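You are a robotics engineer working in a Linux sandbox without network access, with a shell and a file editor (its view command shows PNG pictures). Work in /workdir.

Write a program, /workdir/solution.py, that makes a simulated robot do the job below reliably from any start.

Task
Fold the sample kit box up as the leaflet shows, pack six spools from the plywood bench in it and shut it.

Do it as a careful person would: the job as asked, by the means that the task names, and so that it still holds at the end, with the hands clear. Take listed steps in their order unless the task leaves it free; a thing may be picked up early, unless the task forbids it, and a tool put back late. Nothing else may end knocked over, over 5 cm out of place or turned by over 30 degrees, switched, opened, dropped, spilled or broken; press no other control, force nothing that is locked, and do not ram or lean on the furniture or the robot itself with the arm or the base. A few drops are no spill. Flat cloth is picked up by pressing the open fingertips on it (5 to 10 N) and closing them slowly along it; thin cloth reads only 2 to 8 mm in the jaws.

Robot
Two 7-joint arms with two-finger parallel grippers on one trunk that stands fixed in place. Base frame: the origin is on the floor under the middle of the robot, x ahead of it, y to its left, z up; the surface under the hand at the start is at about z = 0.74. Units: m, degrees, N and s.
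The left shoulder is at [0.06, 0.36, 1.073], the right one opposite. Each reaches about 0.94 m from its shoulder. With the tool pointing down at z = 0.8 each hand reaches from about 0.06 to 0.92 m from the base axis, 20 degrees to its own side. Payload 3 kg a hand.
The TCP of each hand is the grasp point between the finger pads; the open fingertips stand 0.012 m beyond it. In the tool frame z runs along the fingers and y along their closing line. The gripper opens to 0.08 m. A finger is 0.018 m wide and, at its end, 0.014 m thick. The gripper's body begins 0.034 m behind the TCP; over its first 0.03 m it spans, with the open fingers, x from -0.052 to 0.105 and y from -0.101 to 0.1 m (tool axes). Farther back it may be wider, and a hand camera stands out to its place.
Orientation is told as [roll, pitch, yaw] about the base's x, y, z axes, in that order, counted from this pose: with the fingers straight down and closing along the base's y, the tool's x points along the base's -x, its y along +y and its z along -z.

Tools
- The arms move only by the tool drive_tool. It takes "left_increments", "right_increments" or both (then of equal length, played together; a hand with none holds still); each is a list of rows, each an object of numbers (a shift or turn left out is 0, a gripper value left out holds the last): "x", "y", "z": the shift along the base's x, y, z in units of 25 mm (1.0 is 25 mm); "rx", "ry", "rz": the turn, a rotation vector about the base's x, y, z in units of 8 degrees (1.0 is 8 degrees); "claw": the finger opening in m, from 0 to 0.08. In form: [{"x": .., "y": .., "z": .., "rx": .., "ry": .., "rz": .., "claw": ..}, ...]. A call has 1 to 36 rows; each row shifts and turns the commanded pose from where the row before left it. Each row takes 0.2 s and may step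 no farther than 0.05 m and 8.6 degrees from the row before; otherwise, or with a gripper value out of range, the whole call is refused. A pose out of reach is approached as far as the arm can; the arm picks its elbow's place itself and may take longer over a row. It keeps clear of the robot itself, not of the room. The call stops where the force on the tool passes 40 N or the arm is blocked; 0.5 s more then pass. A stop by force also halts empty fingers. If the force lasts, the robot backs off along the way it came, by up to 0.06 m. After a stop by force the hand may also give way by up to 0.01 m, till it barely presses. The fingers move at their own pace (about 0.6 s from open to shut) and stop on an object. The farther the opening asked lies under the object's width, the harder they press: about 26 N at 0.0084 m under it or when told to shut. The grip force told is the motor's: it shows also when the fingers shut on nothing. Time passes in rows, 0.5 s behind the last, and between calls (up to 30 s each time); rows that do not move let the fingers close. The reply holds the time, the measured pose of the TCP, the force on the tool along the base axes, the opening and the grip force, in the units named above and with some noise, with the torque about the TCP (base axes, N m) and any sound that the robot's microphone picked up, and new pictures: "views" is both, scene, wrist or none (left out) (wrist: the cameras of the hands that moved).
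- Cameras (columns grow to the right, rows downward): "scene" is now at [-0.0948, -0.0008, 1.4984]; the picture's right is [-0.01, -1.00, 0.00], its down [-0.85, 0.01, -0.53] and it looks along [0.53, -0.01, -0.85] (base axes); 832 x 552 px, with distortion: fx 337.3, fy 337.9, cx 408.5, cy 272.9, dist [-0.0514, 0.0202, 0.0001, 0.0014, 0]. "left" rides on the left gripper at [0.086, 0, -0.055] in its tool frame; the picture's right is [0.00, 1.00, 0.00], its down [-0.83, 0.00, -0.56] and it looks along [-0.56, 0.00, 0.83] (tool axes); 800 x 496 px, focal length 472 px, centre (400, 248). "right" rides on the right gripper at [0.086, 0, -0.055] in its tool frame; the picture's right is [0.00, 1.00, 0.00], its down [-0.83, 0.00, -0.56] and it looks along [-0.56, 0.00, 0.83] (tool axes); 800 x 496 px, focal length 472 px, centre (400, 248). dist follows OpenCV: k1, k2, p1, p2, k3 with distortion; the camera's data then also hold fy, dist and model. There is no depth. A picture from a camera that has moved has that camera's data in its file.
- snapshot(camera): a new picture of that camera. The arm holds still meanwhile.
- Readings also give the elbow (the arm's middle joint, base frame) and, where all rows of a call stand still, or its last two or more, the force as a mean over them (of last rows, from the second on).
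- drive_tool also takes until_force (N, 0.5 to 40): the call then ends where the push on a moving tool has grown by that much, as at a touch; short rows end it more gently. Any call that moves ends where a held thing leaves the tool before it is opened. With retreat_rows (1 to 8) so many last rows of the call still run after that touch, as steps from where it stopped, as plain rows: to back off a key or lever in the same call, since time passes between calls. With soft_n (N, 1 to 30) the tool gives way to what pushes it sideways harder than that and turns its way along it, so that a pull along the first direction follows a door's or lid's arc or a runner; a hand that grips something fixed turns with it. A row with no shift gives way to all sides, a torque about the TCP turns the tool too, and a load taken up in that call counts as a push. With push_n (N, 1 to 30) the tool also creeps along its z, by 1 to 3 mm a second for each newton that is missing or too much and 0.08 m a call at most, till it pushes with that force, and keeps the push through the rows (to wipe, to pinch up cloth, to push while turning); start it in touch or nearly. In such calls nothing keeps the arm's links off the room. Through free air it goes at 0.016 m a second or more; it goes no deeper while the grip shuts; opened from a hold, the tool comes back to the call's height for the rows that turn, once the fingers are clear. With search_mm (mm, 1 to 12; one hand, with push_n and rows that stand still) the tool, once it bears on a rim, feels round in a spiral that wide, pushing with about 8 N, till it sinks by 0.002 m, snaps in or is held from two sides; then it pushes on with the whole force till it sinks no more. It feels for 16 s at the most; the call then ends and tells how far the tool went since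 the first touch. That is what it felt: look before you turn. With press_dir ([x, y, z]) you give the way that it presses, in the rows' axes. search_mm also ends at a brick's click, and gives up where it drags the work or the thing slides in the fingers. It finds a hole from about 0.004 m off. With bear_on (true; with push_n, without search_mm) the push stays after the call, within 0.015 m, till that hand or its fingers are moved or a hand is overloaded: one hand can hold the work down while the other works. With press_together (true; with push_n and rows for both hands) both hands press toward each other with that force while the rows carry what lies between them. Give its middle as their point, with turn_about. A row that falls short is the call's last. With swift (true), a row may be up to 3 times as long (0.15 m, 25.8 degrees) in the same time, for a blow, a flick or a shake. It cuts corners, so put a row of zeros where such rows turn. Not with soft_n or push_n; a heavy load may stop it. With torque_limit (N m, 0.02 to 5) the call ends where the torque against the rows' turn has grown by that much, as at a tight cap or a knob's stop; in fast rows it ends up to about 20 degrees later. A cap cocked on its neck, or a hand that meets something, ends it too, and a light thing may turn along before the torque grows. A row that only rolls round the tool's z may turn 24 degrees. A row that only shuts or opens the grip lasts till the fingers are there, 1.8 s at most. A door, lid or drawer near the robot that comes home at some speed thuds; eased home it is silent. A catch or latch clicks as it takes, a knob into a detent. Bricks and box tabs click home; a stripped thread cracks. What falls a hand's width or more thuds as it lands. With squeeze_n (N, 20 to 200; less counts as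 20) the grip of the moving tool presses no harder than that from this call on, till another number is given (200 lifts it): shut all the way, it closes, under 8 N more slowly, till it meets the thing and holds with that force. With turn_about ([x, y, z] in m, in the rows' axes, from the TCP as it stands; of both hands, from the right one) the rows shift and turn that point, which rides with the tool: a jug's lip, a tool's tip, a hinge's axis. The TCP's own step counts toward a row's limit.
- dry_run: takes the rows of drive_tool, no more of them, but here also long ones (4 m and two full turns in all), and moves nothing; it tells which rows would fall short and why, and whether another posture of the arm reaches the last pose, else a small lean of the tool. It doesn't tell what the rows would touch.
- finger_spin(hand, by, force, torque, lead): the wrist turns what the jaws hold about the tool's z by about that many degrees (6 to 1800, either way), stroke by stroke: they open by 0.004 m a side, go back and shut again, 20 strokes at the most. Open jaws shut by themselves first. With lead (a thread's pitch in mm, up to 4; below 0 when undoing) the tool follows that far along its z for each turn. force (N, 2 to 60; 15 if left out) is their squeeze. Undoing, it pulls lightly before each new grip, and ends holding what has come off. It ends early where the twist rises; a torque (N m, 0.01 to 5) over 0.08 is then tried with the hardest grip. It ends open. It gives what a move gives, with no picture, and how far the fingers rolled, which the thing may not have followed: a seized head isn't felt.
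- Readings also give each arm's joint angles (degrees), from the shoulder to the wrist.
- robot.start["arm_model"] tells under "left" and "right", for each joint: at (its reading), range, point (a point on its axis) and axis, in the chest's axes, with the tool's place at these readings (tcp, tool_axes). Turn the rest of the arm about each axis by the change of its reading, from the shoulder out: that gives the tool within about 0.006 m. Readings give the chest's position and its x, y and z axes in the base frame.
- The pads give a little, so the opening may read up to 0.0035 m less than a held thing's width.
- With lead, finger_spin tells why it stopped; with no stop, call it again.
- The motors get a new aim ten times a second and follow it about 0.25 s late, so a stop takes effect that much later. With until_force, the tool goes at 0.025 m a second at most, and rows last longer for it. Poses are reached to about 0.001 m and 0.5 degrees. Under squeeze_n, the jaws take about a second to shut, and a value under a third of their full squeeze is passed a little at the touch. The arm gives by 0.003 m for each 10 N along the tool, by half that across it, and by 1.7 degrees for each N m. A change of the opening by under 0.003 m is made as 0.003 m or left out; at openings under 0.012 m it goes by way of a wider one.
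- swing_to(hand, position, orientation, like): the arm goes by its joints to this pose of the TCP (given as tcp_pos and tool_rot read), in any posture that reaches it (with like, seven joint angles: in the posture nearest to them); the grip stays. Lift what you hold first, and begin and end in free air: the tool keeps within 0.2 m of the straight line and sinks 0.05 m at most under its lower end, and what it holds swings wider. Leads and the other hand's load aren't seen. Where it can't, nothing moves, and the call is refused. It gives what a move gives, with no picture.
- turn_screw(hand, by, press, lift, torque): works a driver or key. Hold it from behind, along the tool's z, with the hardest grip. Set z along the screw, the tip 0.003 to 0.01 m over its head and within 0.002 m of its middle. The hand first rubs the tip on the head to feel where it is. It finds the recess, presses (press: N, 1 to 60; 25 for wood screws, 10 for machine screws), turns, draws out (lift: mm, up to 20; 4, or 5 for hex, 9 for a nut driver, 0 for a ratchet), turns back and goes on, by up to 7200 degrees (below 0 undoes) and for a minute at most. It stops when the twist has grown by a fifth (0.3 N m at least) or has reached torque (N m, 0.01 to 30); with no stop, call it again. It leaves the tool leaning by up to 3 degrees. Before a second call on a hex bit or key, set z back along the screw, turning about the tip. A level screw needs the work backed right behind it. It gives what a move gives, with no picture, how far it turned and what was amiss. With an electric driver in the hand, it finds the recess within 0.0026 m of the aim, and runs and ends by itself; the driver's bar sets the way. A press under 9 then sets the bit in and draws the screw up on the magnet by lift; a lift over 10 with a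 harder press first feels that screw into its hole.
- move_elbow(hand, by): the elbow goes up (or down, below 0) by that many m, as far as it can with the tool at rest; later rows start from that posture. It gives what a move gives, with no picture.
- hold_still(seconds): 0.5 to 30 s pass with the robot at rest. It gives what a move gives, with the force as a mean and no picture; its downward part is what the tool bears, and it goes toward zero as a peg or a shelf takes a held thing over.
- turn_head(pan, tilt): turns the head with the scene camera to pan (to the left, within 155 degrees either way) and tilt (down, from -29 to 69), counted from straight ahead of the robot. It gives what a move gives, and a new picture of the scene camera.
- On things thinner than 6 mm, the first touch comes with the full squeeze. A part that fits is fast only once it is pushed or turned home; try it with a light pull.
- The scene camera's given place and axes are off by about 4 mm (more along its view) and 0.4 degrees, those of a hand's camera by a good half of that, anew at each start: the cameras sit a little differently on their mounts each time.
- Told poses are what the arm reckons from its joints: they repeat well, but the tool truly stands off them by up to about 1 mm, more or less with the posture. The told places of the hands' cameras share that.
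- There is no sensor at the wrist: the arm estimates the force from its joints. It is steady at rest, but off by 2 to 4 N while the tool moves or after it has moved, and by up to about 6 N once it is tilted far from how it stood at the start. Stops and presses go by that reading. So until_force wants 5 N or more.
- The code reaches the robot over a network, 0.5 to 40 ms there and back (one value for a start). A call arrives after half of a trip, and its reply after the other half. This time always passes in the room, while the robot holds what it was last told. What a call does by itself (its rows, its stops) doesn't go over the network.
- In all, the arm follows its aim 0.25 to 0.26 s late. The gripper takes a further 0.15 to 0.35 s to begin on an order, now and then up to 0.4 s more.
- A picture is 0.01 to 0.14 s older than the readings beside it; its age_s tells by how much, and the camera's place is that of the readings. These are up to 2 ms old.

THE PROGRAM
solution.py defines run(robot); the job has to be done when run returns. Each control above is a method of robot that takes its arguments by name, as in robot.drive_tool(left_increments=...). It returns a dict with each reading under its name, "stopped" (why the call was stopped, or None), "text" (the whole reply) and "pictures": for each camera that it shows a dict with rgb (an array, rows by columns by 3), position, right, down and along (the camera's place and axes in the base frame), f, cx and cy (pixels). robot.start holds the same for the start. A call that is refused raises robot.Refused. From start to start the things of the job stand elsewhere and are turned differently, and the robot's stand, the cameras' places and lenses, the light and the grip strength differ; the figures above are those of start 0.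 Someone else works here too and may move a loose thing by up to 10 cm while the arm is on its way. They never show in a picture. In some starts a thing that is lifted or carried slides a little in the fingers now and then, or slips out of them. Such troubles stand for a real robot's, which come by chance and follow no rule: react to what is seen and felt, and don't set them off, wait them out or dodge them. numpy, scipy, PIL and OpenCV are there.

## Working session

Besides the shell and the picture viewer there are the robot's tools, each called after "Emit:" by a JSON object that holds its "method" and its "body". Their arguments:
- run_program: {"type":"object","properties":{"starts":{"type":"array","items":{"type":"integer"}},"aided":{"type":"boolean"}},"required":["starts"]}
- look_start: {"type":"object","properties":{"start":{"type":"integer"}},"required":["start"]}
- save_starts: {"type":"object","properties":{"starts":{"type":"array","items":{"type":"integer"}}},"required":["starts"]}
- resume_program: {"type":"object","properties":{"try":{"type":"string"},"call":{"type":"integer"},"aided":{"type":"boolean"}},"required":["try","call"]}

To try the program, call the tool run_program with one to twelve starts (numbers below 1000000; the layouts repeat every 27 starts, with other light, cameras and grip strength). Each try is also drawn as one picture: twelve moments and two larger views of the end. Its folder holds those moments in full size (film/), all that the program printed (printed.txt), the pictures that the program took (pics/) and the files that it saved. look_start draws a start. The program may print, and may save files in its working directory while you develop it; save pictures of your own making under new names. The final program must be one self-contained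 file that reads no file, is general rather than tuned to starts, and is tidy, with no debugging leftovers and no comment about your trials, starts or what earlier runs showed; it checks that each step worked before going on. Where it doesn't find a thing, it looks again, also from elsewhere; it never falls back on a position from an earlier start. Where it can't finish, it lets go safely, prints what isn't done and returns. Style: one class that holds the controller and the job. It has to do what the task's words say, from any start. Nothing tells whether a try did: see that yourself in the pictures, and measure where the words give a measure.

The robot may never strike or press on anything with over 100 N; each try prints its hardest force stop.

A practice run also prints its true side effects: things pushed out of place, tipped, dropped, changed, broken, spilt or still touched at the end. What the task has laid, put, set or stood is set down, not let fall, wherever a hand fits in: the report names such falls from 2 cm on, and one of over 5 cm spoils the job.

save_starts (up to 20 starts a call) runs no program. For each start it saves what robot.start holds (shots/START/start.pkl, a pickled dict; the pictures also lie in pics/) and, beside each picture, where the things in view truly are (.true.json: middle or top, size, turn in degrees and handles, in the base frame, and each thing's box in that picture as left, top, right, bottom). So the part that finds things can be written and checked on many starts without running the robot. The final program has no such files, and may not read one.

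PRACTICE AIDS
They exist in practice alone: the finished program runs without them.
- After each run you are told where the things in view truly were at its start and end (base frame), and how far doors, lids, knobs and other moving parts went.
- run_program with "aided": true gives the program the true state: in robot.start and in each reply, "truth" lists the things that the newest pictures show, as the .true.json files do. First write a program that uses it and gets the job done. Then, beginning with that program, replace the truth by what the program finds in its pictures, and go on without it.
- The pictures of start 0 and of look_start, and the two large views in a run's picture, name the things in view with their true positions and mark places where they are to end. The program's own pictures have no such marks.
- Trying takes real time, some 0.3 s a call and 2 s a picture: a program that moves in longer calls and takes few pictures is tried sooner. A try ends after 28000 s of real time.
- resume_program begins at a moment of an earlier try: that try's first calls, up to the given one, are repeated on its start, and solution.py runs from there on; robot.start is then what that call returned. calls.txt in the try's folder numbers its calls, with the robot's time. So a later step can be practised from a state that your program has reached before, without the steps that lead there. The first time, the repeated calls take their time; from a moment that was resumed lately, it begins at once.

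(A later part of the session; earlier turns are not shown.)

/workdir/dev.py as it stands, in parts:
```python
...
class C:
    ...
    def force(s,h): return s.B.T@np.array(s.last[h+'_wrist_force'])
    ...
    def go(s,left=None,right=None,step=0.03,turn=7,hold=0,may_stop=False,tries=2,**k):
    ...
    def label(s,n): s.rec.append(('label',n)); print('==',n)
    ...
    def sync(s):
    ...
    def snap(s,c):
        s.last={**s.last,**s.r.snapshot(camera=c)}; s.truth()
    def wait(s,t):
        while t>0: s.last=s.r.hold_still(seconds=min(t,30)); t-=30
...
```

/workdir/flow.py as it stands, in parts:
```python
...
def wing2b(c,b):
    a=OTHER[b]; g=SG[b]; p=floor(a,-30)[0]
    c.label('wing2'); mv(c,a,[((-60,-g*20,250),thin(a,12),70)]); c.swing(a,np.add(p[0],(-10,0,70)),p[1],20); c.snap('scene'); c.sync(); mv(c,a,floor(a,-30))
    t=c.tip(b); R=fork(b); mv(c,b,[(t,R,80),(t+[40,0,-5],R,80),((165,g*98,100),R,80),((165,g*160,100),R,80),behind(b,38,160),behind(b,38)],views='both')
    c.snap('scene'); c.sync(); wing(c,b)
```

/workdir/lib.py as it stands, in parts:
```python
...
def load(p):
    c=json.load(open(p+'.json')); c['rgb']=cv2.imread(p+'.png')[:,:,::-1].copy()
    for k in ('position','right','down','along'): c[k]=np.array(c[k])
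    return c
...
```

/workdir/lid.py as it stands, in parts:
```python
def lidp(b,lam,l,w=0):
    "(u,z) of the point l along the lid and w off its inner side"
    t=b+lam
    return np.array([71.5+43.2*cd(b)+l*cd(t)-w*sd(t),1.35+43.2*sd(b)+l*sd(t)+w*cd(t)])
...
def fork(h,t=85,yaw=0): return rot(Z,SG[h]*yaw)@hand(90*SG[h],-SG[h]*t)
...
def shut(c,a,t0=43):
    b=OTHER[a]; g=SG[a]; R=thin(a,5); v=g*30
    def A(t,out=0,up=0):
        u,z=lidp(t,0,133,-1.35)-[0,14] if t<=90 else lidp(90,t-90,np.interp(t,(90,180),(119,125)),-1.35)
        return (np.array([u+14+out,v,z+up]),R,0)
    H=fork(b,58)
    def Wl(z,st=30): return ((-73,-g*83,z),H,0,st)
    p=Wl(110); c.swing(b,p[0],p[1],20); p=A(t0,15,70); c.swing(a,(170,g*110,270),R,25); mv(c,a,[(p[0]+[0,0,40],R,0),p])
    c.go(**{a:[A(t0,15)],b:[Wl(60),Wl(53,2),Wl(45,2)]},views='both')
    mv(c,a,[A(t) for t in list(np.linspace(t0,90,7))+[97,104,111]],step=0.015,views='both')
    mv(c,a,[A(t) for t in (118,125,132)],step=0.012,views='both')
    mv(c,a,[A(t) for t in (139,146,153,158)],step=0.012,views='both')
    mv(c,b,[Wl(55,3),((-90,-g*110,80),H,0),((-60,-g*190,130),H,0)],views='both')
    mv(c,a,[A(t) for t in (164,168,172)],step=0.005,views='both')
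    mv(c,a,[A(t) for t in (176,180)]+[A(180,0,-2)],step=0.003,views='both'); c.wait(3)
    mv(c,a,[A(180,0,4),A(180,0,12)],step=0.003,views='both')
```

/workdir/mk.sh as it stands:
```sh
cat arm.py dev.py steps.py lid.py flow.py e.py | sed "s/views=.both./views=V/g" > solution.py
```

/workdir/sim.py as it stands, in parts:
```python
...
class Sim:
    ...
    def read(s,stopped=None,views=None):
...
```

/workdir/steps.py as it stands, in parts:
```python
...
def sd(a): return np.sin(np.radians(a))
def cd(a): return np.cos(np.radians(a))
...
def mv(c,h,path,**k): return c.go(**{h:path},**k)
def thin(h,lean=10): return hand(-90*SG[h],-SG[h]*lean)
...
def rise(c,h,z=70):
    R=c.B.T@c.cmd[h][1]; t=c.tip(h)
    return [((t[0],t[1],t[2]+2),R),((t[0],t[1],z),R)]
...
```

View /workdir/start0/pics/000_scene.png

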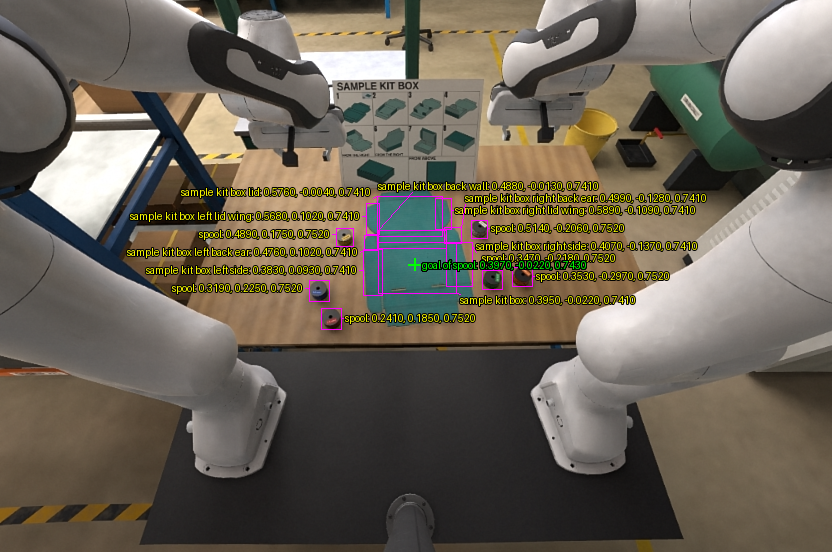

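```bash
cd /workdir
ls tmp pics runs | head -120; cat mont.py f.sh; tail -30 runs/037_start0/printed.txt; cat shots/0/pics/000_scene.true.json | python3 -c "
import json,sys
d=json.load(sys.stdin)
for x in (d if isinstance(d,list) else d.get('things',d)): print(x)
"
```

```text
pics:

runs:
002_start1
003_start0
004_start0
005_start0
006_start0
007_start0
008_start0
009_start0
010_start0
011_start0
012_start0
013_start0
014_start0
015_start0
016_start0
017_start0
018_start0
019_start0
020_start0
020_start4
021_start0
021_start4
022_start0
023_start0
024_start0
025_start0
026_start0
027_start0
028_start0
029_start0
030_start0
031_start0
032_start0
033_start0
034_start0
035_start0
036_start0
037_start0

tmp:
a.png
a1.png
b.png
ears.pkl
flap.pkl
front.pkl
grid.png
o1.txt
o2.txt
raised.pkl
rec.pkl
sides.pkl
wing1.pkl
wings.pkl
z0.png
import sys,cv2,glob,numpy as np
# mont.py RUN CAM first last cols [width]
run,cam=sys.argv[1:3]; a,b,n=map(int,sys.argv[3:6]); W=int(sys.argv[6]) if len(sys.argv)>6 else 500
F=sorted(glob.glob('runs/%s/pics/*_%s.png'%(run,cam))); F=F[a:b if b else None]
I=[]
for f in F:
    im=cv2.imread(f)
    if len(sys.argv)>7: x0,y0,x1,y1=map(int,sys.argv[7].split(',')); im=im[y0:y1,x0:x1]
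    im=cv2.resize(im,(W,W*im.shape[0]//im.shape[1]),interpolation=cv2.INTER_AREA if W<im.shape[1] else cv2.INTER_CUBIC); cv2.putText(im,f.split('/')[-1][:-4],(3,14),0,0.5,(0,255,255)); I.append(im)
I+=[I[0]*0]*(-len(I)%n)
cv2.imwrite('tmp/a.png',np.vstack([np.hstack(I[i:i+n]) for i in range(0,len(I),n)]))
cut -c1-220 | sed 's/FW=[0-9.]*, //; s/IN=[0-9.]*, //; s/TOP=[0-9.]*, //; s/[lr]fe=[0-9.]*, //g'
t382.1 r tip[ -59.8 -190.1  129.6] F[-1.   0.8  1.2] o0.0 185 l7/cam
    BOX [0.385, -0.022, 0.741] -78.0 t0, BW=90.6, FLAP=98.2, FW=89.3, IN=89.4, LID=91.2, TOP=89.7, lbe=90.0, llw=87.6, ls=90.4, rlw=87.4
t383.4 l tip[-39.3  30.1  42. ] F[ 2.7 -0.7  4.4] o0.0 186 l7/cam
    BOX [0.385, -0.022, 0.741] -78.0 t0, BW=90.6, FLAP=98.2, FW=89.3, IN=89.4, LID=92.5, TOP=89.7, lbe=90.0, llw=87.6, ls=90.4
t384.6 l tip[-39.3  30.1  41.6] F[2.6 0.4 8.9] o0.0 186 l7/cam
    BOX [0.385, -0.022, 0.741] -78.0 t0, BW=90.5, FLAP=98.2, FW=89.3, IN=89.4, LID=92.5, TOP=89.7, lbe=90.0, llw=87.6, ls=90.4
t385.7 l tip[-39.5  29.9  41.3] F[ 2.   1.5 14.7] o0.0 185 l7/cam
    BOX [0.385, -0.022, 0.741] -78.0 t0, FLAP=98.3, FW=89.3, IN=89.4, LID=92.5, TOP=89.7, lbe=90.0, llw=87.6, ls=90.4, rfe=89.5
t387.0 l tip[-39.5  29.8  41.2] F[ 0.9  0.7 23.7] o0.0 186 l7/cam
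    BOX [0.385, -0.022, 0.741] -78.0 t0, BW=90.6, FLAP=98.6, FW=89.3, IN=89.4, LID=92.5, TOP=89.7, lbe=90.0, llw=87.6, ls=90.4
t393.7 l tip[-39.2  30.7  45. ] F[1.9 1.1 0.4] o0.0 187 l7/cam
    BOX [0.385, -0.021, 0.741] -78.0 t0, BW=89.6, FLAP=98.3, FW=89.3, IN=89.4, LID=91.7, TOP=89.7, lbe=89.5, llw=87.6, ls=90.4, rlw=87.4
t394.4 l tip[-39.3  30.3  49.6] F[ 0.1  1.  -0.6] o0.0 186 l7/cam
    BOX [0.384, -0.021, 0.741] -78.0 t0, BW=88.6, FLAP=98.2, FW=89.3, IN=89.4, LID=90.2, TOP=89.7, lbe=89.5, llw=87.6, ls=90.4, rlw=87.4
t395.4 l tip[-38.7  30.8  57.4] F[0.9 1.5 2.2] o0.0 186 l7/cam
    BOX [0.384, -0.021, 0.741] -78.0 t0, BW=87.0, FLAP=98.2, FW=89.3, IN=89.4, LID=88.0, TOP=89.7, lbe=89.4, llw=87.7, ls=90.4, rlw=87.3
t396.5 l tip[-39.1  30.7  69.3] F[ 0.5  1.3 -0.5] o0.0 184 l7/cam
    BOX [0.383, -0.021, 0.741] -77.0 t0, BW=86.0, FLAP=98.2, FW=89.3, IN=89.4, LID=83.4, TOP=89.7, lbe=89.3, llw=87.8, ls=90.4, rlw=87.3
t397.8 l tip[-39.4  30.8  89.2] F[ 1.2 -0.   0.4] o0.0 183 l7/cam
    BOX [0.383, -0.021, 0.741] -77.0 t0, BW=85.3, FLAP=98.2, FW=89.3, IN=89.4, LID=78.8, TOP=89.7, lbe=89.3, llw=88.0, ls=90.4, rlw=87.2
t399.6 l tip[-39.   30.6 120. ] F[2.3 1.7 0.3] o0.0 182 l7/cam
    BOX [0.382, -0.021, 0.741] -77.0 t0, BW=82.6, FLAP=98.2, FW=89.3, IN=89.4, LID=66.9, TOP=89.7, lbe=89.1, llw=88.0, ls=90.4, rlw=87.0
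    BOX [0.382, -0.021, 0.741] -77.0 t0, BW=81.5, FLAP=98.2, FW=89.3, IN=89.4, LID=65.0, TOP=89.7, lbe=89.0, llw=88.0, ls=90.4, rlw=86.9
{'name': 'sample kit box', 'centre': [0.395, -0.022, 0.741], 'size': [0.188, 0.143, 0.003], 'yaw': -84.0, 'tilt': 0, 'foot_top_z': [0.74, 0.743], 'box': [378, 242, 456, 293]}
{'name': 'spool', 'centre': [0.489, 0.175, 0.752], 'size': [0.044, 0.044, 0.024], 'yaw': -54.0, 'tilt': 0, 'foot_top_z': [0.74, 0.764], 'box': [336, 228, 353, 246]}
{'name': 'sample kit box inside', 'top': [0.397, -0.022, 0.743], 'size': [0.161, 0.106], 'yaw': -84.0}
{'name': 'spool', 'centre': [0.514, -0.206, 0.752], 'size': [0.044, 0.044, 0.024], 'yaw': 40.0, 'tilt': 0, 'foot_top_z': [0.74, 0.764], 'box': [471, 220, 487, 238]}
{'name': 'spool', 'centre': [0.347, -0.218, 0.752], 'size': [0.044, 0.044, 0.024], 'yaw': -11.0, 'tilt': 0, 'foot_top_z': [0.74, 0.764], 'box': [482, 270, 502, 289]}
{'name': 'spool', 'centre': [0.319, 0.225, 0.752], 'size': [0.044, 0.044, 0.024], 'yaw': -96.0, 'tilt': 0, 'foot_top_z': [0.74, 0.764], 'box': [309, 280, 329, 301]}
{'name': 'spool', 'centre': [0.241, 0.185, 0.752], 'size': [0.044, 0.044, 0.024], 'yaw': -72.0, 'tilt': 0, 'foot_top_z': [0.74, 0.764], 'box': [321, 308, 341, 329]}
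{'name': 'spool', 'centre': [0.353, -0.297, 0.752], 'size': [0.044, 0.044, 0.024], 'yaw': 38.0, 'tilt': 0, 'foot_top_z': [0.74, 0.764], 'box': [512, 267, 532, 286]}
{'name': 'sample kit box left lid wing', 'centre': [0.568, 0.102, 0.741], 'handles': [[0.576, 0.113, 0.741]], 'moves': 'turns', 'axis': [0.99, 0.1, 0.0], 'pivot': [0.567, 0.085, 0.741], 'now': 0.0, 'shut_open': [90.0, 0.0], 'box': [366, 203, 379, 234]}
{'name': 'sample kit box left back ear', 'centre': [0.476, 0.102, 0.741], 'handles': [[0.494, 0.095, 0.741]], 'moves': 'turns', 'axis': [0.1, -0.99, 0.0], 'pivot': [0.451, 0.1, 0.741], 'now': 0.0, 'shut_open': [90.0, 0.0], 'box': [364, 235, 377, 250]}
{'name': 'sample kit box right lid wing', 'centre': [0.589, -0.109, 0.741], 'handles': [[0.6, -0.118, 0.741]], 'moves': 'turns', 'axis': [-0.99, -0.1, 0.0], 'pivot': [0.585, -0.093, 0.741], 'now': 0.0, 'shut_open': [90.0, 0.0], 'box': [435, 198, 451, 229]}
{'name': 'sample kit box right back ear', 'centre': [0.499, -0.128, 0.741], 'handles': [[0.517, -0.122, 0.741]], 'moves': 'turns', 'axis': [0.1, -0.99, 0.0], 'pivot': [0.475, -0.131, 0.741], 'now': 0.0, 'shut_open': [90.0, 0.0], 'box': [444, 227, 461, 243]}
{'name': 'sample kit box left side', 'centre': [0.383, 0.093, 0.741], 'moves': 'turns', 'axis': [0.99, 0.1, 0.0], 'pivot': [0.386, 0.071, 0.741], 'now': 0.0, 'shut_open': [90.0, 0.0], 'box': [363, 249, 382, 295]}
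{'name': 'sample kit box lid', 'centre': [0.576, -0.004, 0.741], 'moves': 'turns', 'axis': [0.1, -0.99, 0.0], 'pivot': [0.509, -0.011, 0.741], 'now': 0.0, 'shut_open': [90.0, 0.0], 'box': [377, 196, 442, 236]}
{'name': 'sample kit box back wall', 'centre': [0.488, -0.013, 0.741], 'moves': 'turns', 'axis': [0.1, -0.99, 0.0], 'pivot': [0.466, -0.015, 0.741], 'now': -0.0, 'shut_open': [90.0, 0.0], 'box': [378, 230, 446, 248]}
{'name': 'sample kit box right side', 'centre': [0.407, -0.137, 0.741], 'moves': 'turns', 'axis': [-0.99, -0.1, 0.0], 'pivot': [0.405, -0.116, 0.741], 'now': 0.0, 'shut_open': [90.0, 0.0], 'box': [446, 242, 472, 286]}
```

```bash
cd /workdir; ls runs/003_start0/pics runs/004_start0/pics; python3 - <<'EOF'
import json,glob
for f in sorted(glob.glob('runs/037_start0/*')): print(f)
d=json.load(open('shots/0/pics/000_scene.true.json'))
for x in (d if isinstance(d,list) else d.get('things',d)):
    print(x['name'], x.get('shut_open'), x.get('handles'))
EOF
python3 - <<'EOF'
import json,glob
S={}
for f in glob.glob('/workdir/shots/*/pics/*.true.json'):
    d=json.load(open(f))
    for x in (d if isinstance(d,list) else d.get('things',d)):
        S.setdefault(x['name'],set()).add(str(x.get('shut_open')))
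for k,v in S.items(): print(k,v)
EOF
```

```text
runs/003_start0/pics:
000_left.json
000_left.png
000_right.json
000_right.png
000_scene.json
000_scene.png
002_left.json
002_left.png
003_left.json
003_left.png
004_left.json
004_left.png
006_left.json
006_left.png
007_left.json
007_left.png
007_scene.json
007_scene.png
008_left.json
008_left.png
008_scene.json
008_scene.png
009_left.json
009_left.png
009_scene.json
009_scene.png

runs/004_start0/pics:
000_left.json
000_left.png
000_right.json
000_right.png
000_scene.json
000_scene.png
002_left.json
002_left.png
002_right.json
002_right.png
002_scene.json
002_scene.png
005_left.json
005_left.png
005_right.json
005_right.png
005_scene.json
005_scene.png
031_right.json
031_right.png
runs/037_start0/calls.txt
runs/037_start0/film
runs/037_start0/film.png
runs/037_start0/pics
runs/037_start0/printed.txt
runs/037_start0/solution.py
sample kit box None None
spool None None
sample kit box inside None None
spool None None
spool None None
spool None None
spool None None
spool None None
sample kit box left lid wing [90.0, 0.0] [[0.576, 0.113, 0.741]]
sample kit box left back ear [90.0, 0.0] [[0.494, 0.095, 0.741]]
sample kit box right lid wing [90.0, 0.0] [[0.6, -0.118, 0.741]]
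sample kit box right back ear [90.0, 0.0] [[0.517, -0.122, 0.741]]
sample kit box left side [90.0, 0.0] None
sample kit box lid [90.0, 0.0] None
sample kit box back wall [90.0, 0.0] None
sample kit box right side [90.0, 0.0] None
sample kit box {'None'}
spool {'None'}
sample kit box inside {'None'}
sample kit box right side {'[90.0, 0.0]'}
sample kit box right back ear {'[90.0, 0.0]'}
sample kit box right front ear {'[90.0, 0.0]'}
sample kit box right lid wing {'[90.0, 0.0]'}
sample kit box back wall {'[90.0, 0.0]'}
sample kit box front wall {'[90.0, 0.0]'}
sample kit box wall top {'[90.0, 0.0]'}
sample kit box lid {'[90.0, 0.0]'}
sample kit box left back ear {'[90.0, 0.0]'}
sample kit box left side {'[90.0, 0.0]'}
sample kit box left lid wing {'[90.0, 0.0]'}
sample kit box lid flap {'[90.0, 0.0]'}
sample kit box left front ear {'[90.0, 0.0]'}
sample kit box inner wall {'[90.0, 0.0]'}
box leaflet {'None'}
```

```bash
cd /workdir; python3 mont.py 003_start0 left 1 4 2 800
```

```text
(no output)
```

View /workdir/tmp/a.png

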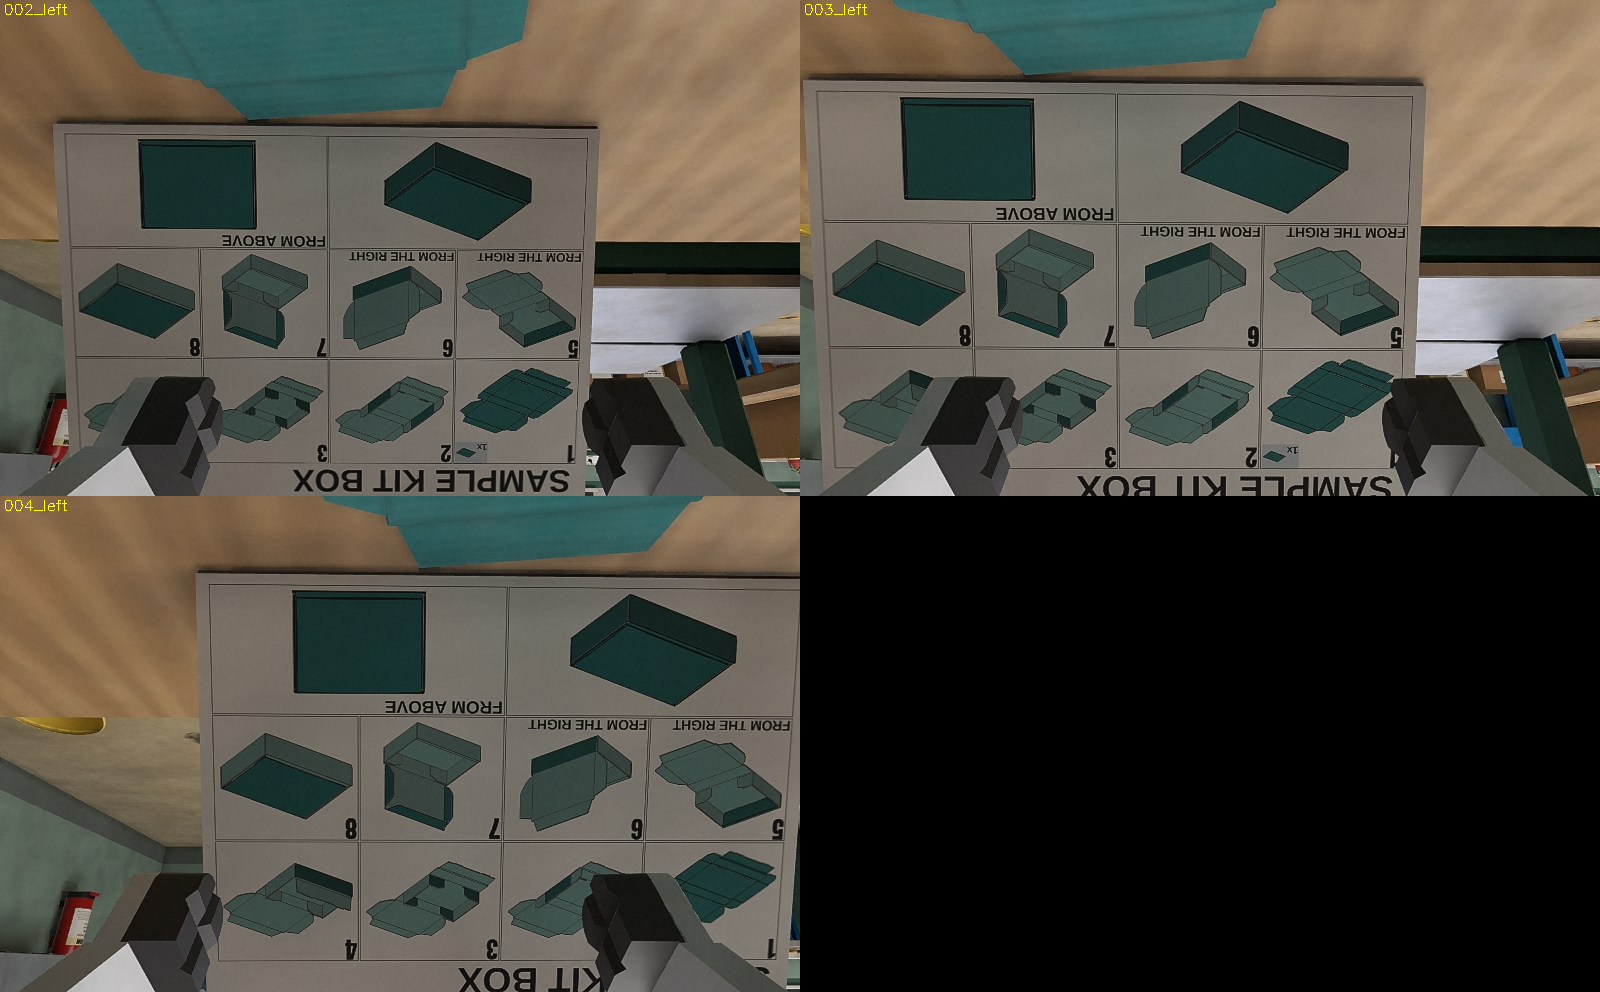

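```bash
cd /workdir; tail -32 runs/035_start0/calls.txt | cut -c1-160; cat runs/035_start0/printed.txt | sh f.sh; tail -22 runs/035_start0/solution.py; cat runs/036_start0/printed.txt | sh f.sh;  tail -22 runs/036_start0/solution.py
```

```text
96 245.7 s snapshot
97 249.2 s drive_tool
98 251.7 s drive_tool
99 255.5 s drive_tool
100 257.8 s drive_tool
101 259.9 s drive_tool
102 266.4 s hold_still
103 266.4 s snapshot
104 268.2 s drive_tool
105 271.9 s drive_tool
106 275.6 s swing_to
107 275.6 s snapshot
108 279.2 s drive_tool
109 282.9 s swing_to
110 284.4 s drive_tool
111 288.3 s drive_tool
112 291.1 s drive_tool
113 294.3 s swing_to
114 295.3 s drive_tool
115 297.4 s drive_tool
116 299.1 s drive_tool
117 301.5 s drive_tool
118 304.4 s drive_tool
119 304.4 s snapshot
120 312.9 s hold_still
121 314.4 s drive_tool
122 316.0 s drive_tool
123 319.3 s swing_to
124 319.3 s snapshot
125 323.0 s drive_tool
126 326.8 s drive_tool
127 326.8 s snapshot
t314.4 r tip[ 52.4  64.2 205.6] F[-0.3  0.1 -1.9] o80.0 78 cam/l7
    BOX [0.393, -0.013, 0.741] -85.0 t0, BW=81.7, FLAP=98.9, LID=7.9, lbe=89.0, llw=3.2, ls=90.5, rlw=85.3
== wing2
t316.0 r tip[-60.4 -19.7 250.2] F[ 0.2  1.2 -0.2] o70.1 208 cam/l7
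t319.3 r tip[-40.2 -12.  140.1] F[-0.7  0.6 -1.2] o70.1 134 l7/hand
   like [-44.  20.  87. 149. -52.  33.  79.] got [-44.1, 18.2, 87.4, 149.5, -49.5, 31.5, 77.5]
    BOX [0.396, -0.015, 0.742] -84.0 t0, FLAP=98.8, LID=7.5, llw=1.9, ls=90.5, rs=89.2
t323.0 r tip[-29.9 -11.7   3.9] F[-2.6 -6.1 29.6] o70.1 110 hand/l7
STOP stopped in row 15 (right hand): the force on the tool passed its limit at 40 N (the readings are from after the stop); the commanded pose is now the measured one
t326.8 l tip[167.8 115.5  63.5] F[ 4.2 -1.   1.8] o0.0 r tip[-30.  -12.2   4.6] F[ 0.4 -0.6  0.2] o70.1 138 hand/l7
    BOX [0.396, -0.015, 0.742] -84.0 t0, lbe=86.7, llw=1.2, ls=90.5, rbe=85.5, rs=89.2
      left wrist [ 96. 282. 215.] elbow [-51. 426. 549.] q [-20.  36.  32. 134. 121.  49.   3.]
      right wrist [-42. -98. 224.] elbow [-127. -297.  551.] q [ -5.  36.  43. 139. -83.  28. 104.]
    BOX [0.396, -0.015, 0.741] -84.0 t0, BW=45.4, lbe=86.7, llw=1.2, ls=90.5, rbe=85.5, rs=89.2
abort
    c.label('raise'); raise_lid(c,a); c.label('wing1'); catch(c,a); wing(c,a)
def wing2(c,b):
    a=OTHER[b]; g=SG[b]
    c.label('swap'); c.go(**{b:rise(c,b,100)+[((70,g*200,190),hand(0),0)],a:[((60,-g*190,170),fork(a),70)]},views=V)
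    p=floor(a,-30)[0]; c.swing(a,np.add(p[0],(0,0,40)),p[1],20); c.snap('scene'); c.sync(); mv(c,a,floor(a,-30))
    c.label('clamp'); clamp(c,b); mv(c,a,rise(c,a,70)+[((-60,-g*40,150),hand(0),0),((-50,-g*20,260),hand(0),0)],views=V)
    c.label('flap'); flap(c,a)
    wing2b(c,b)
def wing2b(c,b):
    a=OTHER[b]; g=SG[b]; p=floor(a,-30)[0]
    c.label('wing2'); mv(c,a,[((-60,-g*20,250),thin(a,12),70)]); c.swing(a,np.add(p[0],(-10,0,70)),p[1],20); c.snap('scene'); c.sync(); mv(c,a,floor(a,-30))
    t=c.tip(b); R=fork(b); mv(c,b,[(t,R,80),(t+[40,0,-5],R,80),((165,g*98,100),R,80),((165,g*160,100),R,80),behind(b,38,160),behind(b,38)],views=V)
    c.snap('scene'); c.sync(); wing(c,b)
V='wrist'
def run(robot):
    c=C(robot,(0.398,-0.017),8)
    try:
        c.wait(8); p=c.tip('right'); R=thin('right',12)
        mv(c,'right',[(p+[-15,0,5],R,50),(p+[-25,0,8],R,80),(p+[-25,0,8],R,80),(p+[-25,0,50],R,80)],views=V)
        wing2b(c,'left')
        c.label('shut'); c.go(right=rise(c,'right',90),left=[((100,200,220),fork('left'),0)]); c.snap('scene'); c.sync(); shut(c,'left')
    except Abort: print('abort')
t328.9 l tip[169.4 110.4  63.1] F[4.5 1.2 2.8] o0.0 r tip[-29.4 -11.6   4. ] F[-2.  -5.6 27.7] o69.8 134 hand/l7
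    BOX [0.397, -0.016, 0.741] -85.0 t0, BW=47.6, lbe=86.9, llw=1.2, ls=90.4, rs=89.2
t331.5 l tip[ 80.6 110.8  95.5] F[8.5 1.3 2. ] o0.0 (r F[-1. -5. 27.]) 138 hand/l7
    BOX [0.397, -0.015, 0.741] -85.0 t0, BW=90.6, LID=7.4, lbe=90.0, llw=3.3, ls=90.4, rs=89.2
t335.2 l tip[65.9 96.3 96.1] F[5.4 4.7 3.7] o40.0 (r F[-4. -5. 27.]) 120 l7/hand
    BOX [0.396, -0.014, 0.741] -84.0 t0, BW=88.9, LID=15.3, lbe=89.5, llw=78.7, ls=90.4, rs=89.2
t337.5 l tip[62.7 77.8 96. ] F[6.3 7.7 3.6] o22.4 (r F[-2. -5. 27.]) 102 hand/l7
    BOX [0.397, -0.015, 0.741] -85.0 t0, LID=8.5, lbe=89.3, llw=123.5, ls=90.4, rs=89.2
STOP stopped in row 5 (left hand): the held thing left the tool; the commanded pose is now the measured one
t339.2 l tip[67.7 74.2 95.8] F[5.9 0.8 3.5] o13.1 r tip[-29.4 -11.3   4.6] F[-0.7 -1.4  3. ] o69.8 99 hand/l7
    BOX [0.389, -0.023, 0.742] -80.0 t0, BW=76.4, LID=9.1, lbe=88.7, llw=144.9, ls=90.4, rs=89.2
t341.3 l tip[67.  70.7 96.5] F[6.9 4.4 3.9] o12.5 r tip[-28.7 -11.8   4.1] F[-0.5 -2.6 27.6] o69.8 96 hand/l7
    BOX [0.39, -0.023, 0.741] -80.0 t0, BW=77.9, FLAP=98.7, LID=9.0, lbe=88.8, llw=149.3, ls=90.4, rs=89.2
    BOX [0.39, -0.023, 0.741] -80.0 t0, BW=77.9, FLAP=98.7, LID=9.0, lbe=88.8, llw=149.3, ls=90.4, rlw=85.2, rs=89.2
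t349.6 l tip[ 75.8 134.7  97.1] F[ 5.6 -2.3  3. ] o80.0 (r F[-0. -3. 28.]) 157 l7/hand
    BOX [0.39, -0.023, 0.741] -80.0 t0, BW=45.5, lbe=86.7, llw=86.1, ls=90.4, rbe=85.5, rs=89.2
== shut
t351.7 l tip[100.5 199.7 219.8] F[ 4.4 -1.1  2.5] o0.0 r tip[-27.8 -12.2  89.4] F[ 0.4 -0.3 -0.9] o70.1 228 hand/l7
    BOX [0.39, -0.023, 0.741] -80.0 t0, BW=45.4, lbe=86.7, ls=90.4, rbe=85.5, rs=89.2
t355.9 r tip[-72.9 -82.8 109.8] F[-2.1 -0.5  0.7] o70.1 405 l7/cam
   like [-61.  20.  79. 161.  81.  38.  20.] got [-60.6, 19.2, 78.9, 161.0, 81.7, 39.1, 19.9]
t359.3 l tip[170.  110.4 270.6] F[0.4 0.8 0.5] o0.0 276 hand/cap
   like [-62.  24.  92. 126. -25.  54. -36.] got [-61.5, 23.6, 91.7, 125.9, -24.6, 54.3, -36.1]
t361.1 l tip[230.3  30.1 175.8] F[1.  1.2 0.5] o0.0 240 hand/cap
t363.9 l tip[229.9  30.2 107.1] F[2.4 1.  1.1] o0.0 r tip[-73.6 -82.9  53. ] F[-1.4  1.3 36.3] o0.0 235 hand/cap
    BOX [0.39, -0.023, 0.742] -80.0 t0, FLAP=99.9, LID=5.2, llw=86.1, rs=89.2
t367.6 l tip[ 44.   30.4 157.4] F[3.5 1.2 1.1] o0.0 (r F[-4. -1. 32.]) 154 l7/cam
    BOX [0.389, -0.023, 0.742] -80.0 t0, BW=90.6, FLAP=98.8, LID=19.5, llw=86.1, rs=89.2
t369.3 l tip[  5.1  30.7 135.9] F[3.3 1.6 1.6] o0.0 (r F[-3.  1. 31.]) 124 l7/cam
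    BOX [0.389, -0.023, 0.742] -80.0 t0, FLAP=98.7, LID=40.8, llw=86.1, ls=90.4, rs=89.2
t371.3 l tip[-28.8  30.3  91.6] F[2.4 2.1 2.6] o0.0 (r F[-3.  1. 31.]) 91 l7/cam
    BOX [0.388, -0.022, 0.742] -79.0 t0, FLAP=98.5, LID=67.5, llw=88.1, rs=89.2
t373.9 r tip[ -60.6 -189.8  129.4] F[-0.8  0.4  1.1] o0.0 182 l7/cam
    BOX [0.387, -0.022, 0.741] -79.0 t0, FLAP=98.4, LID=67.1, llw=88.0, ls=90.4
t375.9 l tip[-37.4  30.4  63.5] F[1.2 0.5 2.9] o0.0 184 l7/cam
    BOX [0.385, -0.021, 0.741] -78.0 t0, FLAP=98.3, LID=81.4, llw=87.8, ls=90.4
t377.8 l tip[-39.4  30.1  44.1] F[1.3 1.  3.7] o0.0 185 l7/cam
    BOX [0.385, -0.022, 0.741] -78.0 t0, FLAP=98.2, LID=91.1, llw=87.6, ls=90.4
t382.9 l tip[-39.6  30.8  58.2] F[1.3 1.  0.1] o0.0 185 l7/cam
    BOX [0.384, -0.021, 0.741] -78.0 t0, FLAP=98.2, LID=86.6, llw=87.7, ls=90.4
def lid_up(c,a):
    b=OTHER[a]; g=SG[a]
    c.label('raise'); raise_lid(c,a); c.label('wing1'); catch(c,a); wing(c,a)
def wing2(c,b):
    a=OTHER[b]; g=SG[b]
    c.label('swap'); c.go(**{b:rise(c,b,100)+[((70,g*200,190),hand(0),0)],a:[((60,-g*190,170),fork(a),70)]},views=V)
    p=floor(a,-30)[0]; c.swing(a,np.add(p[0],(0,0,40)),p[1],20); c.snap('scene'); c.sync(); mv(c,a,floor(a,-30))
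    c.label('clamp'); clamp(c,b); mv(c,a,rise(c,a,70)+[((-60,-g*40,150),hand(0),0),((-50,-g*20,260),hand(0),0)],views=V)
    c.label('flap'); flap(c,a)
    wing2b(c,b)
def wing2b(c,b):
    a=OTHER[b]; g=SG[b]; p=floor(a,-30)[0]
    c.label('wing2'); mv(c,a,[((-60,-g*20,250),thin(a,12),70)]); c.swing(a,np.add(p[0],(-10,0,70)),p[1],20); c.snap('scene'); c.sync(); mv(c,a,floor(a,-30))
    t=c.tip(b); R=fork(b); mv(c,b,[(t,R,80),(t+[40,0,-5],R,80),((165,g*98,100),R,80),((165,g*160,100),R,80),behind(b,38,160),behind(b,38)],views=V)
    c.snap('scene'); c.sync(); wing(c,b)
V='wrist'
def run(robot):
    c=C(robot,(0.396,-0.015),6)
    try:
        c.go(right=floor('right',-30)[2:],left=[behind('left',38)]); c.snap('scene'); wing(c,'left')
        c.label('shut'); c.go(right=rise(c,'right',90),left=[((100,200,220),fork('left'),0)]); c.snap('scene'); c.sync(); shut(c,'left')
    except Abort: print('abort')
```

```bash
cd /workdir; cat runs/034_start0/printed.txt | sh f.sh | tail -22; python3 - <<'EOF'
s=open('lid.py').read()
s=s.replace("def Wl(z,st=30): return ((-73,-g*83,z),H,0,st)","def Wl(z,st=30): return ((-73,-g*83,z),H,0,st)")
s=s.replace("b:[Wl(60),Wl(53,2),Wl(45,2)]","b:[Wl(60),Wl(54,2),Wl(48,2)]")
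s=s[:s.index("    mv(c,a,[A(t) for t in (164,168,172)]")]+'''    last(c,a)
def last(c,a):
    R=thin(a,5); v=SG[a]*30; du=0
    def A(t,out=0,up=0):
        u,z=lidp(90,t-90,np.interp(t,(90,180),(119,125)),-1.35)
        return (np.array([u+14+out,v,z+up]),R,0)
    for t in (161,164,167,170,173,176,179,181,183,185):
        mv(c,a,[A(t,du)],step=0.003,hold=2,views='both')
        while c.force(a)[2]>9 and t<178 and du<8:
            du+=2; mv(c,a,[A(t,du)],step=0.003,hold=2,views='both')
    mv(c,a,[A(185,-2)],step=0.002,hold=2,views='both')
    c.wait(5)
    for z in (8,14,22,40,60): mv(c,a,[A(182,0,z)],step=0.005,hold=2,views='both')
'''
open('lid.py','w').write(s)
EOF
cat > e.py <<'EOF'
V='wrist'
def run(robot):
    c=C(robot,(0.398,-0.017),8)
    try:
        h='right'; v=64; R=thin(h,12); H=np.array([79,177.]); end=151
        def U(p): return np.array([p[0],v,p[1]])
        def d(a): return np.array([cd(a),sd(a)])
        def on(f,r): return H+r*d(90+f)+1.35*d(f)
        def B(f,r,clear):
            p=on(f,r); gap=H[0]+1.35+clear-p[0]; return (U(p+[gap/2,-1]),R,gap)
        mv(c,h,[B(140,23,0),B(end,23,0)],step=0.002,hold=3,views='both'); c.wait(10); c.snap('scene')
        p=B(end,23,0)[0]
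        mv(c,h,[(p+[-15,0,5],R,50),(p+[-25,0,8],R,80),(p+[-25,0,8],R,80),(p+[-25,0,50],R,80)],views='both')
        wing2b(c,'left')
        c.label('shut'); c.go(right=rise(c,'right',90),left=[((100,200,220),fork('left'),0)]); c.snap('scene'); c.sync(); shut(c,'left')
    except Abort: print('abort')
EOF
sh mk.sh; python3 -c "import solution"
```

```text
t288.3 l tip[ 78.8  85.  151. ] F[5.3 0.9 3.4] o2.6 113 hand/l7
    BOX [0.398, -0.017, 0.741] -82.0 t0, BW=82.4, FLAP=-1.3, LID=7.1, rs=89.3
t291.1 r tip[-50.2 -20.2 260. ] F[-0.3  0.2 -0.2] o0.0 190 cam/l7
    BOX [0.399, -0.017, 0.742] -82.0 t0, BW=82.4, FLAP=-1.3, LID=7.2, lbe=89.1, ls=90.5, rlw=85.3
== flap
t294.3 r tip[104.1  64.1 249.8] F[-0.4  0.7 -0.6] o0.0 107 cam/l7
   like [-26.  31.  73. 117. -26.  49. -38.] got [-24.9, 29.6, 72.2, 117.0, -24.8, 48.4, -38.8]
t295.3 r tip[104.2  64.1 204.7] F[-0.8  0.2 -0.9] o0.0 76 cam/l7
    BOX [0.399, -0.017, 0.742] -82.0 t0, BW=82.5, FLAP=-1.3, LID=7.2, ls=90.5, rbe=88.9, rlw=85.3
t297.4 r tip[ 82.9  64.5 199.8] F[2.5 0.4 5.4] o19.2 70 cam/l7
    BOX [0.391, -0.012, 0.742] -87.0 t0, BW=82.4, FLAP=37.5, LID=8.3, llw=4.5, ls=90.5, rbe=88.9, rlw=85.3
t299.1 r tip[ 80.   64.6 183.1] F[3.  3.4 3.8] o39.0 62 cam/l7
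    BOX [0.389, -0.011, 0.741] -88.0 t0, BW=81.8, FLAP=83.0, LID=8.5, llw=5.6, ls=90.5, rbe=88.9, rlw=85.3
t301.5 r tip[ 70.8  64.4 164.4] F[-1.   0.2  3.9] o22.1 54 cam/l7
    BOX [0.395, -0.015, 0.741] -84.0 t0, BW=80.7, FLAP=130.9, LID=9.2, llw=2.0, ls=90.5, rbe=88.8, rlw=85.3
STOP stopped in row 10 (right hand): the held thing left the tool; the commanded pose is now the measured one
t304.4 l tip[ 79.3  85.  151.2] F[ 4.4 -0.8  3.5] o2.6 r tip[ 77.1  64.3 155.6] F[ 0.1  0.5 -0.7] o8.0 52 cam/l7
    BOX [0.398, -0.017, 0.742] -82.0 t0, BW=80.7, FLAP=167.3, LID=9.1, ls=90.5, rbe=88.8, rlw=85.3
      left wrist [ 62. 295. 257.] elbow [-87. 433. 593.] q [-26.  25.  38. 145. 102.  67.  12.]
      right wrist [ 28. -54. 354.] elbow [-164. -315.  576.] q [-17.  33.  61. 124. -32.  36. -34.]
    BOX [0.398, -0.017, 0.742] -82.0 t0, BW=80.7, FLAP=167.3, LID=9.1, lbe=89.0, ls=90.5, rbe=88.8, rlw=85.3
abort
```

Emit:
{"method": "resume_program", "body": {"try": "035_start0", "call": 117, "aided": true}}

```text
start 0: the program ran to its end; ended at 382 s after 37 calls; force stops 1, the hardest at 41 N; side effects: kit box lid is still touched; picture: runs/038_start0/film.png
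truly, at the start (base frame, m): sample kit box middle [0.395, -0.022, 0.741], turned -84.0 degrees; spool middle [0.489, 0.175, 0.752], turned -54.0 degrees; sample kit box inside top [0.397, -0.022, 0.743], turned -84.0 degrees; spool middle [0.514, -0.206, 0.752], turned 40.0 degrees; spool middle [0.347, -0.218, 0.752], turned -11.0 degrees; spool middle [0.319, 0.225, 0.752], turned -96.0 degrees; spool middle [0.241, 0.185, 0.752], turned -72.0 degrees; spool middle [0.353, -0.297, 0.752], turned 38.0 degrees; sample kit box left lid wing middle [0.568, 0.102, 0.741], turned to 0.0 degrees (shut 90.0, open 0.0); sample kit box left back ear middle [0.476, 0.102, 0.741], turned to 0.0 degrees (shut 90.0, open 0.0); sample kit box right lid wing middle [0.589, -0.109, 0.741], turned to 0.0 degrees (shut 90.0, open 0.0); sample kit box right back ear middle [0.499, -0.128, 0.741], turned to 0.0 degrees (shut 90.0, open 0.0); sample kit box left side middle [0.383, 0.093, 0.741], turned to 0.0 degrees (shut 90.0, open 0.0); sample kit box lid middle [0.576, -0.004, 0.741], turned to 0.0 degrees (shut 90.0, open 0.0); sample kit box back wall middle [0.488, -0.013, 0.741], turned to -0.0 degrees (shut 90.0, open 0.0); sample kit box right side middle [0.407, -0.137, 0.741], turned to 0.0 degrees (shut 90.0, open 0.0)
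truly, at the end (base frame, m): sample kit box middle [0.39, -0.014, 0.741], turned -82.0 degrees; spool middle [0.514, -0.206, 0.752], turned 40.0 degrees; spool middle [0.347, -0.218, 0.752], turned -11.0 degrees; spool middle [0.319, 0.225, 0.752], turned -96.0 degrees; spool middle [0.241, 0.185, 0.752], turned -72.0 degrees; spool middle [0.353, -0.297, 0.752], turned 38.0 degrees; sample kit box lid middle [0.4, -0.013, 0.801], turned to 79.8 degrees (shut 90.0, open 0.0); sample kit box lid flap middle [0.331, -0.023, 0.802], turned to 85.4 degrees (shut 90.0, open 0.0); sample kit box wall top middle [0.322, -0.024, 0.784], turned to 92.5 degrees (shut 90.0, open 0.0); sample kit box left lid wing middle [0.38, 0.075, 0.787], turned to 89.0 degrees (shut 90.0, open 0.0); sample kit box inner wall middle [0.326, -0.024, 0.763], turned to 86.6 degrees (shut 90.0, open 0.0); sample kit box front wall middle [0.318, -0.025, 0.763], turned to 89.3 degrees (shut 90.0, open 0.0); sample kit box left front ear middle [0.312, 0.042, 0.763], turned to 89.5 degrees (shut 90.0, open 0.0); sample kit box left side middle [0.376, 0.078, 0.763], turned to 90.4 degrees (shut 90.0, open 0.0); sample kit box back wall middle [0.462, -0.004, 0.763], turned to 85.4 degrees (shut 90.0, open 0.0); sample kit box right lid wing middle [0.407, -0.103, 0.787], turned to 87.1 degrees (shut 90.0, open 0.0)
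truly, parts that move: sample kit box left lid wing turns from 90 (shut) to 0 (open) degrees: 0 at the start, -0.3 to 151.9 on the way, 89 at the end; sample kit box left back ear turns from 90 (shut) to 0 (open) degrees: 0 at the start, 0 to 90 on the way, 86.6 at the end; sample kit box right lid wing turns from 90 (shut) to 0 (open) degrees: 0 at the start, 0 to 87.1 on the way, 87.1 at the end; sample kit box right back ear turns from 90 (shut) to 0 (open) degrees: 0 at the start, 0 to 88.9 on the way, 85.5 at the end; sample kit box left side turns from 90 (shut) to 0 (open) degrees: 0 at the start, 0 to 90.5 on the way, 90.4 at the end; sample kit box lid turns from 90 (shut) to 0 (open) degrees: 0 at the start, 0 to 79.8 on the way, 79.8 at the end; sample kit box back wall turns from 90 (shut) to 0 (open) degrees: -0 at the start, -0 to 90.6 on the way, 85.4 at the end; sample kit box right side turns from 90 (shut) to 0 (open) degrees: 0 at the start, 0 to 89.3 on the way, 89.2 at the end
4, -0.014, 0.742] -82.0 t0, FLAP=92.3, FW=90.6, IN=89.4, LID=66.8, TOP=89.6, lfe=90.0, llw=89.6, rs=89.2
t370.4 r tip[ -59.7 -189.6  129.5] F[-0.6  0.3  0.3] o0.0 181 l7/cam
    BOX [0.393, -0.014, 0.741] -82.0 t0, FLAP=92.3, FW=89.3, IN=89.4, LID=66.7, TOP=89.6, lfe=89.5, llw=89.6, ls=90.4
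t371.9 l tip[-31.   30.3  86.4] F[1.4 1.5 2. ] o0.0 182 l7/cam
    BOX [0.392, -0.013, 0.741] -82.0 t0, FLAP=92.3, FW=89.3, IN=89.4, LID=69.6, TOP=89.6, lfe=89.5, llw=89.6, ls=90.4
t373.4 l tip[-33.8  29.8  79.8] F[0.4 1.  3.5] o0.0 182 l7/cam
    BOX [0.392, -0.013, 0.741] -82.0 t0, FLAP=92.3, FW=89.3, IN=89.4, LID=73.0, TOP=89.6, lfe=89.5, llw=89.6, ls=90.4
t375.0 l tip[-33.7  29.5  76.1] F[ 2.6  2.9 10.5] o0.0 182 l7/cam
    BOX [0.392, -0.014, 0.741] -82.0 t0, FLAP=91.9, FW=89.3, IN=89.4, LID=74.4, TOP=89.6, lfe=89.5, llw=89.6, ls=90.4
t376.1 l tip[-32.   29.6  75.7] F[ 1.5  3.6 10. ] o0.0 183 l7/cam
    BOX [0.392, -0.014, 0.741] -82.0 t0, FLAP=88.8, FW=89.3, IN=89.4, LID=76.9, TOP=89.6, lfe=89.5, llw=89.6, ls=90.4
t377.2 l tip[-30.7  29.7  75.5] F[0.9 2.3 7.2] o0.0 183 l7/cam
    BOX [0.392, -0.014, 0.741] -82.0 t0, FLAP=86.4, FW=89.3, IN=89.4, LID=79.0, TOP=89.6, lfe=89.5, llw=89.6, ls=90.4
t378.8 l tip[-30.9  29.4  73.8] F[ 3.9  5.7 22.8] o0.0 183 l7/cam
    BOX [0.392, -0.014, 0.741] -82.0 t0, FLAP=85.5, FW=89.2, IN=89.4, LID=79.7, TOP=89.6, lfe=89.5, llw=89.5, ls=90.4
t379.9 l tip[-30.8  29.4  73.7] F[-0.3  6.8 24.3] o0.0 183 l7/cam
    BOX [0.392, -0.014, 0.741] -82.0 t0, FLAP=85.4, FW=89.2, IN=89.4, LID=79.8, TOP=89.6, lfe=89.5, llw=89.4, ls=90.4
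t381.0 l tip[-30.6  29.2  73.6] F[-4.9  8.  25.6] o0.0 183 l7/cam
    BOX [0.392, -0.014, 0.741] -82.0 t0, FLAP=85.3, FW=89.2, IN=89.4, LID=79.8, TOP=89.7, lfe=89.5, llw=89.2, ls=90.4
STOP stopped in row 4 (left hand): the force on the tool passed its limit at 41 N (the readings are from after the stop); the commanded pose is now the measured one
t382.4 l tip[-30.   28.8  74.8] F[-4.   7.4 23.1] o9.0 r tip[ -59.6 -189.8  130.2] F[ 0.2 -0.6  0. ] o0.0 183 l7/cam
    BOX [0.386, -0.015, 0.741] -82.0 t0, FLAP=85.5, FW=89.3, IN=86.6, LID=79.7, TOP=92.5, lfe=89.5, llw=89.0, ls=90.4
      left wrist [-35. 135. 285.] elbow [-110.  366.  594.] q [-14.  27.  54. 143. -46.  24.  -5.]
      right wrist [ -91. -332.  316.] elbow [-292. -284.  650.] q [-72.  -6.  74. 163.  78.  67.  20.]
    BOX [0.389, -0.015, 0.741] -82.0 t0, BW=85.4, FLAP=85.4, FW=89.3, IN=86.6, LID=79.8, TOP=92.5, lfe=89.5, llw=89.0, ls=90.4, rfe=89.6
abort
```

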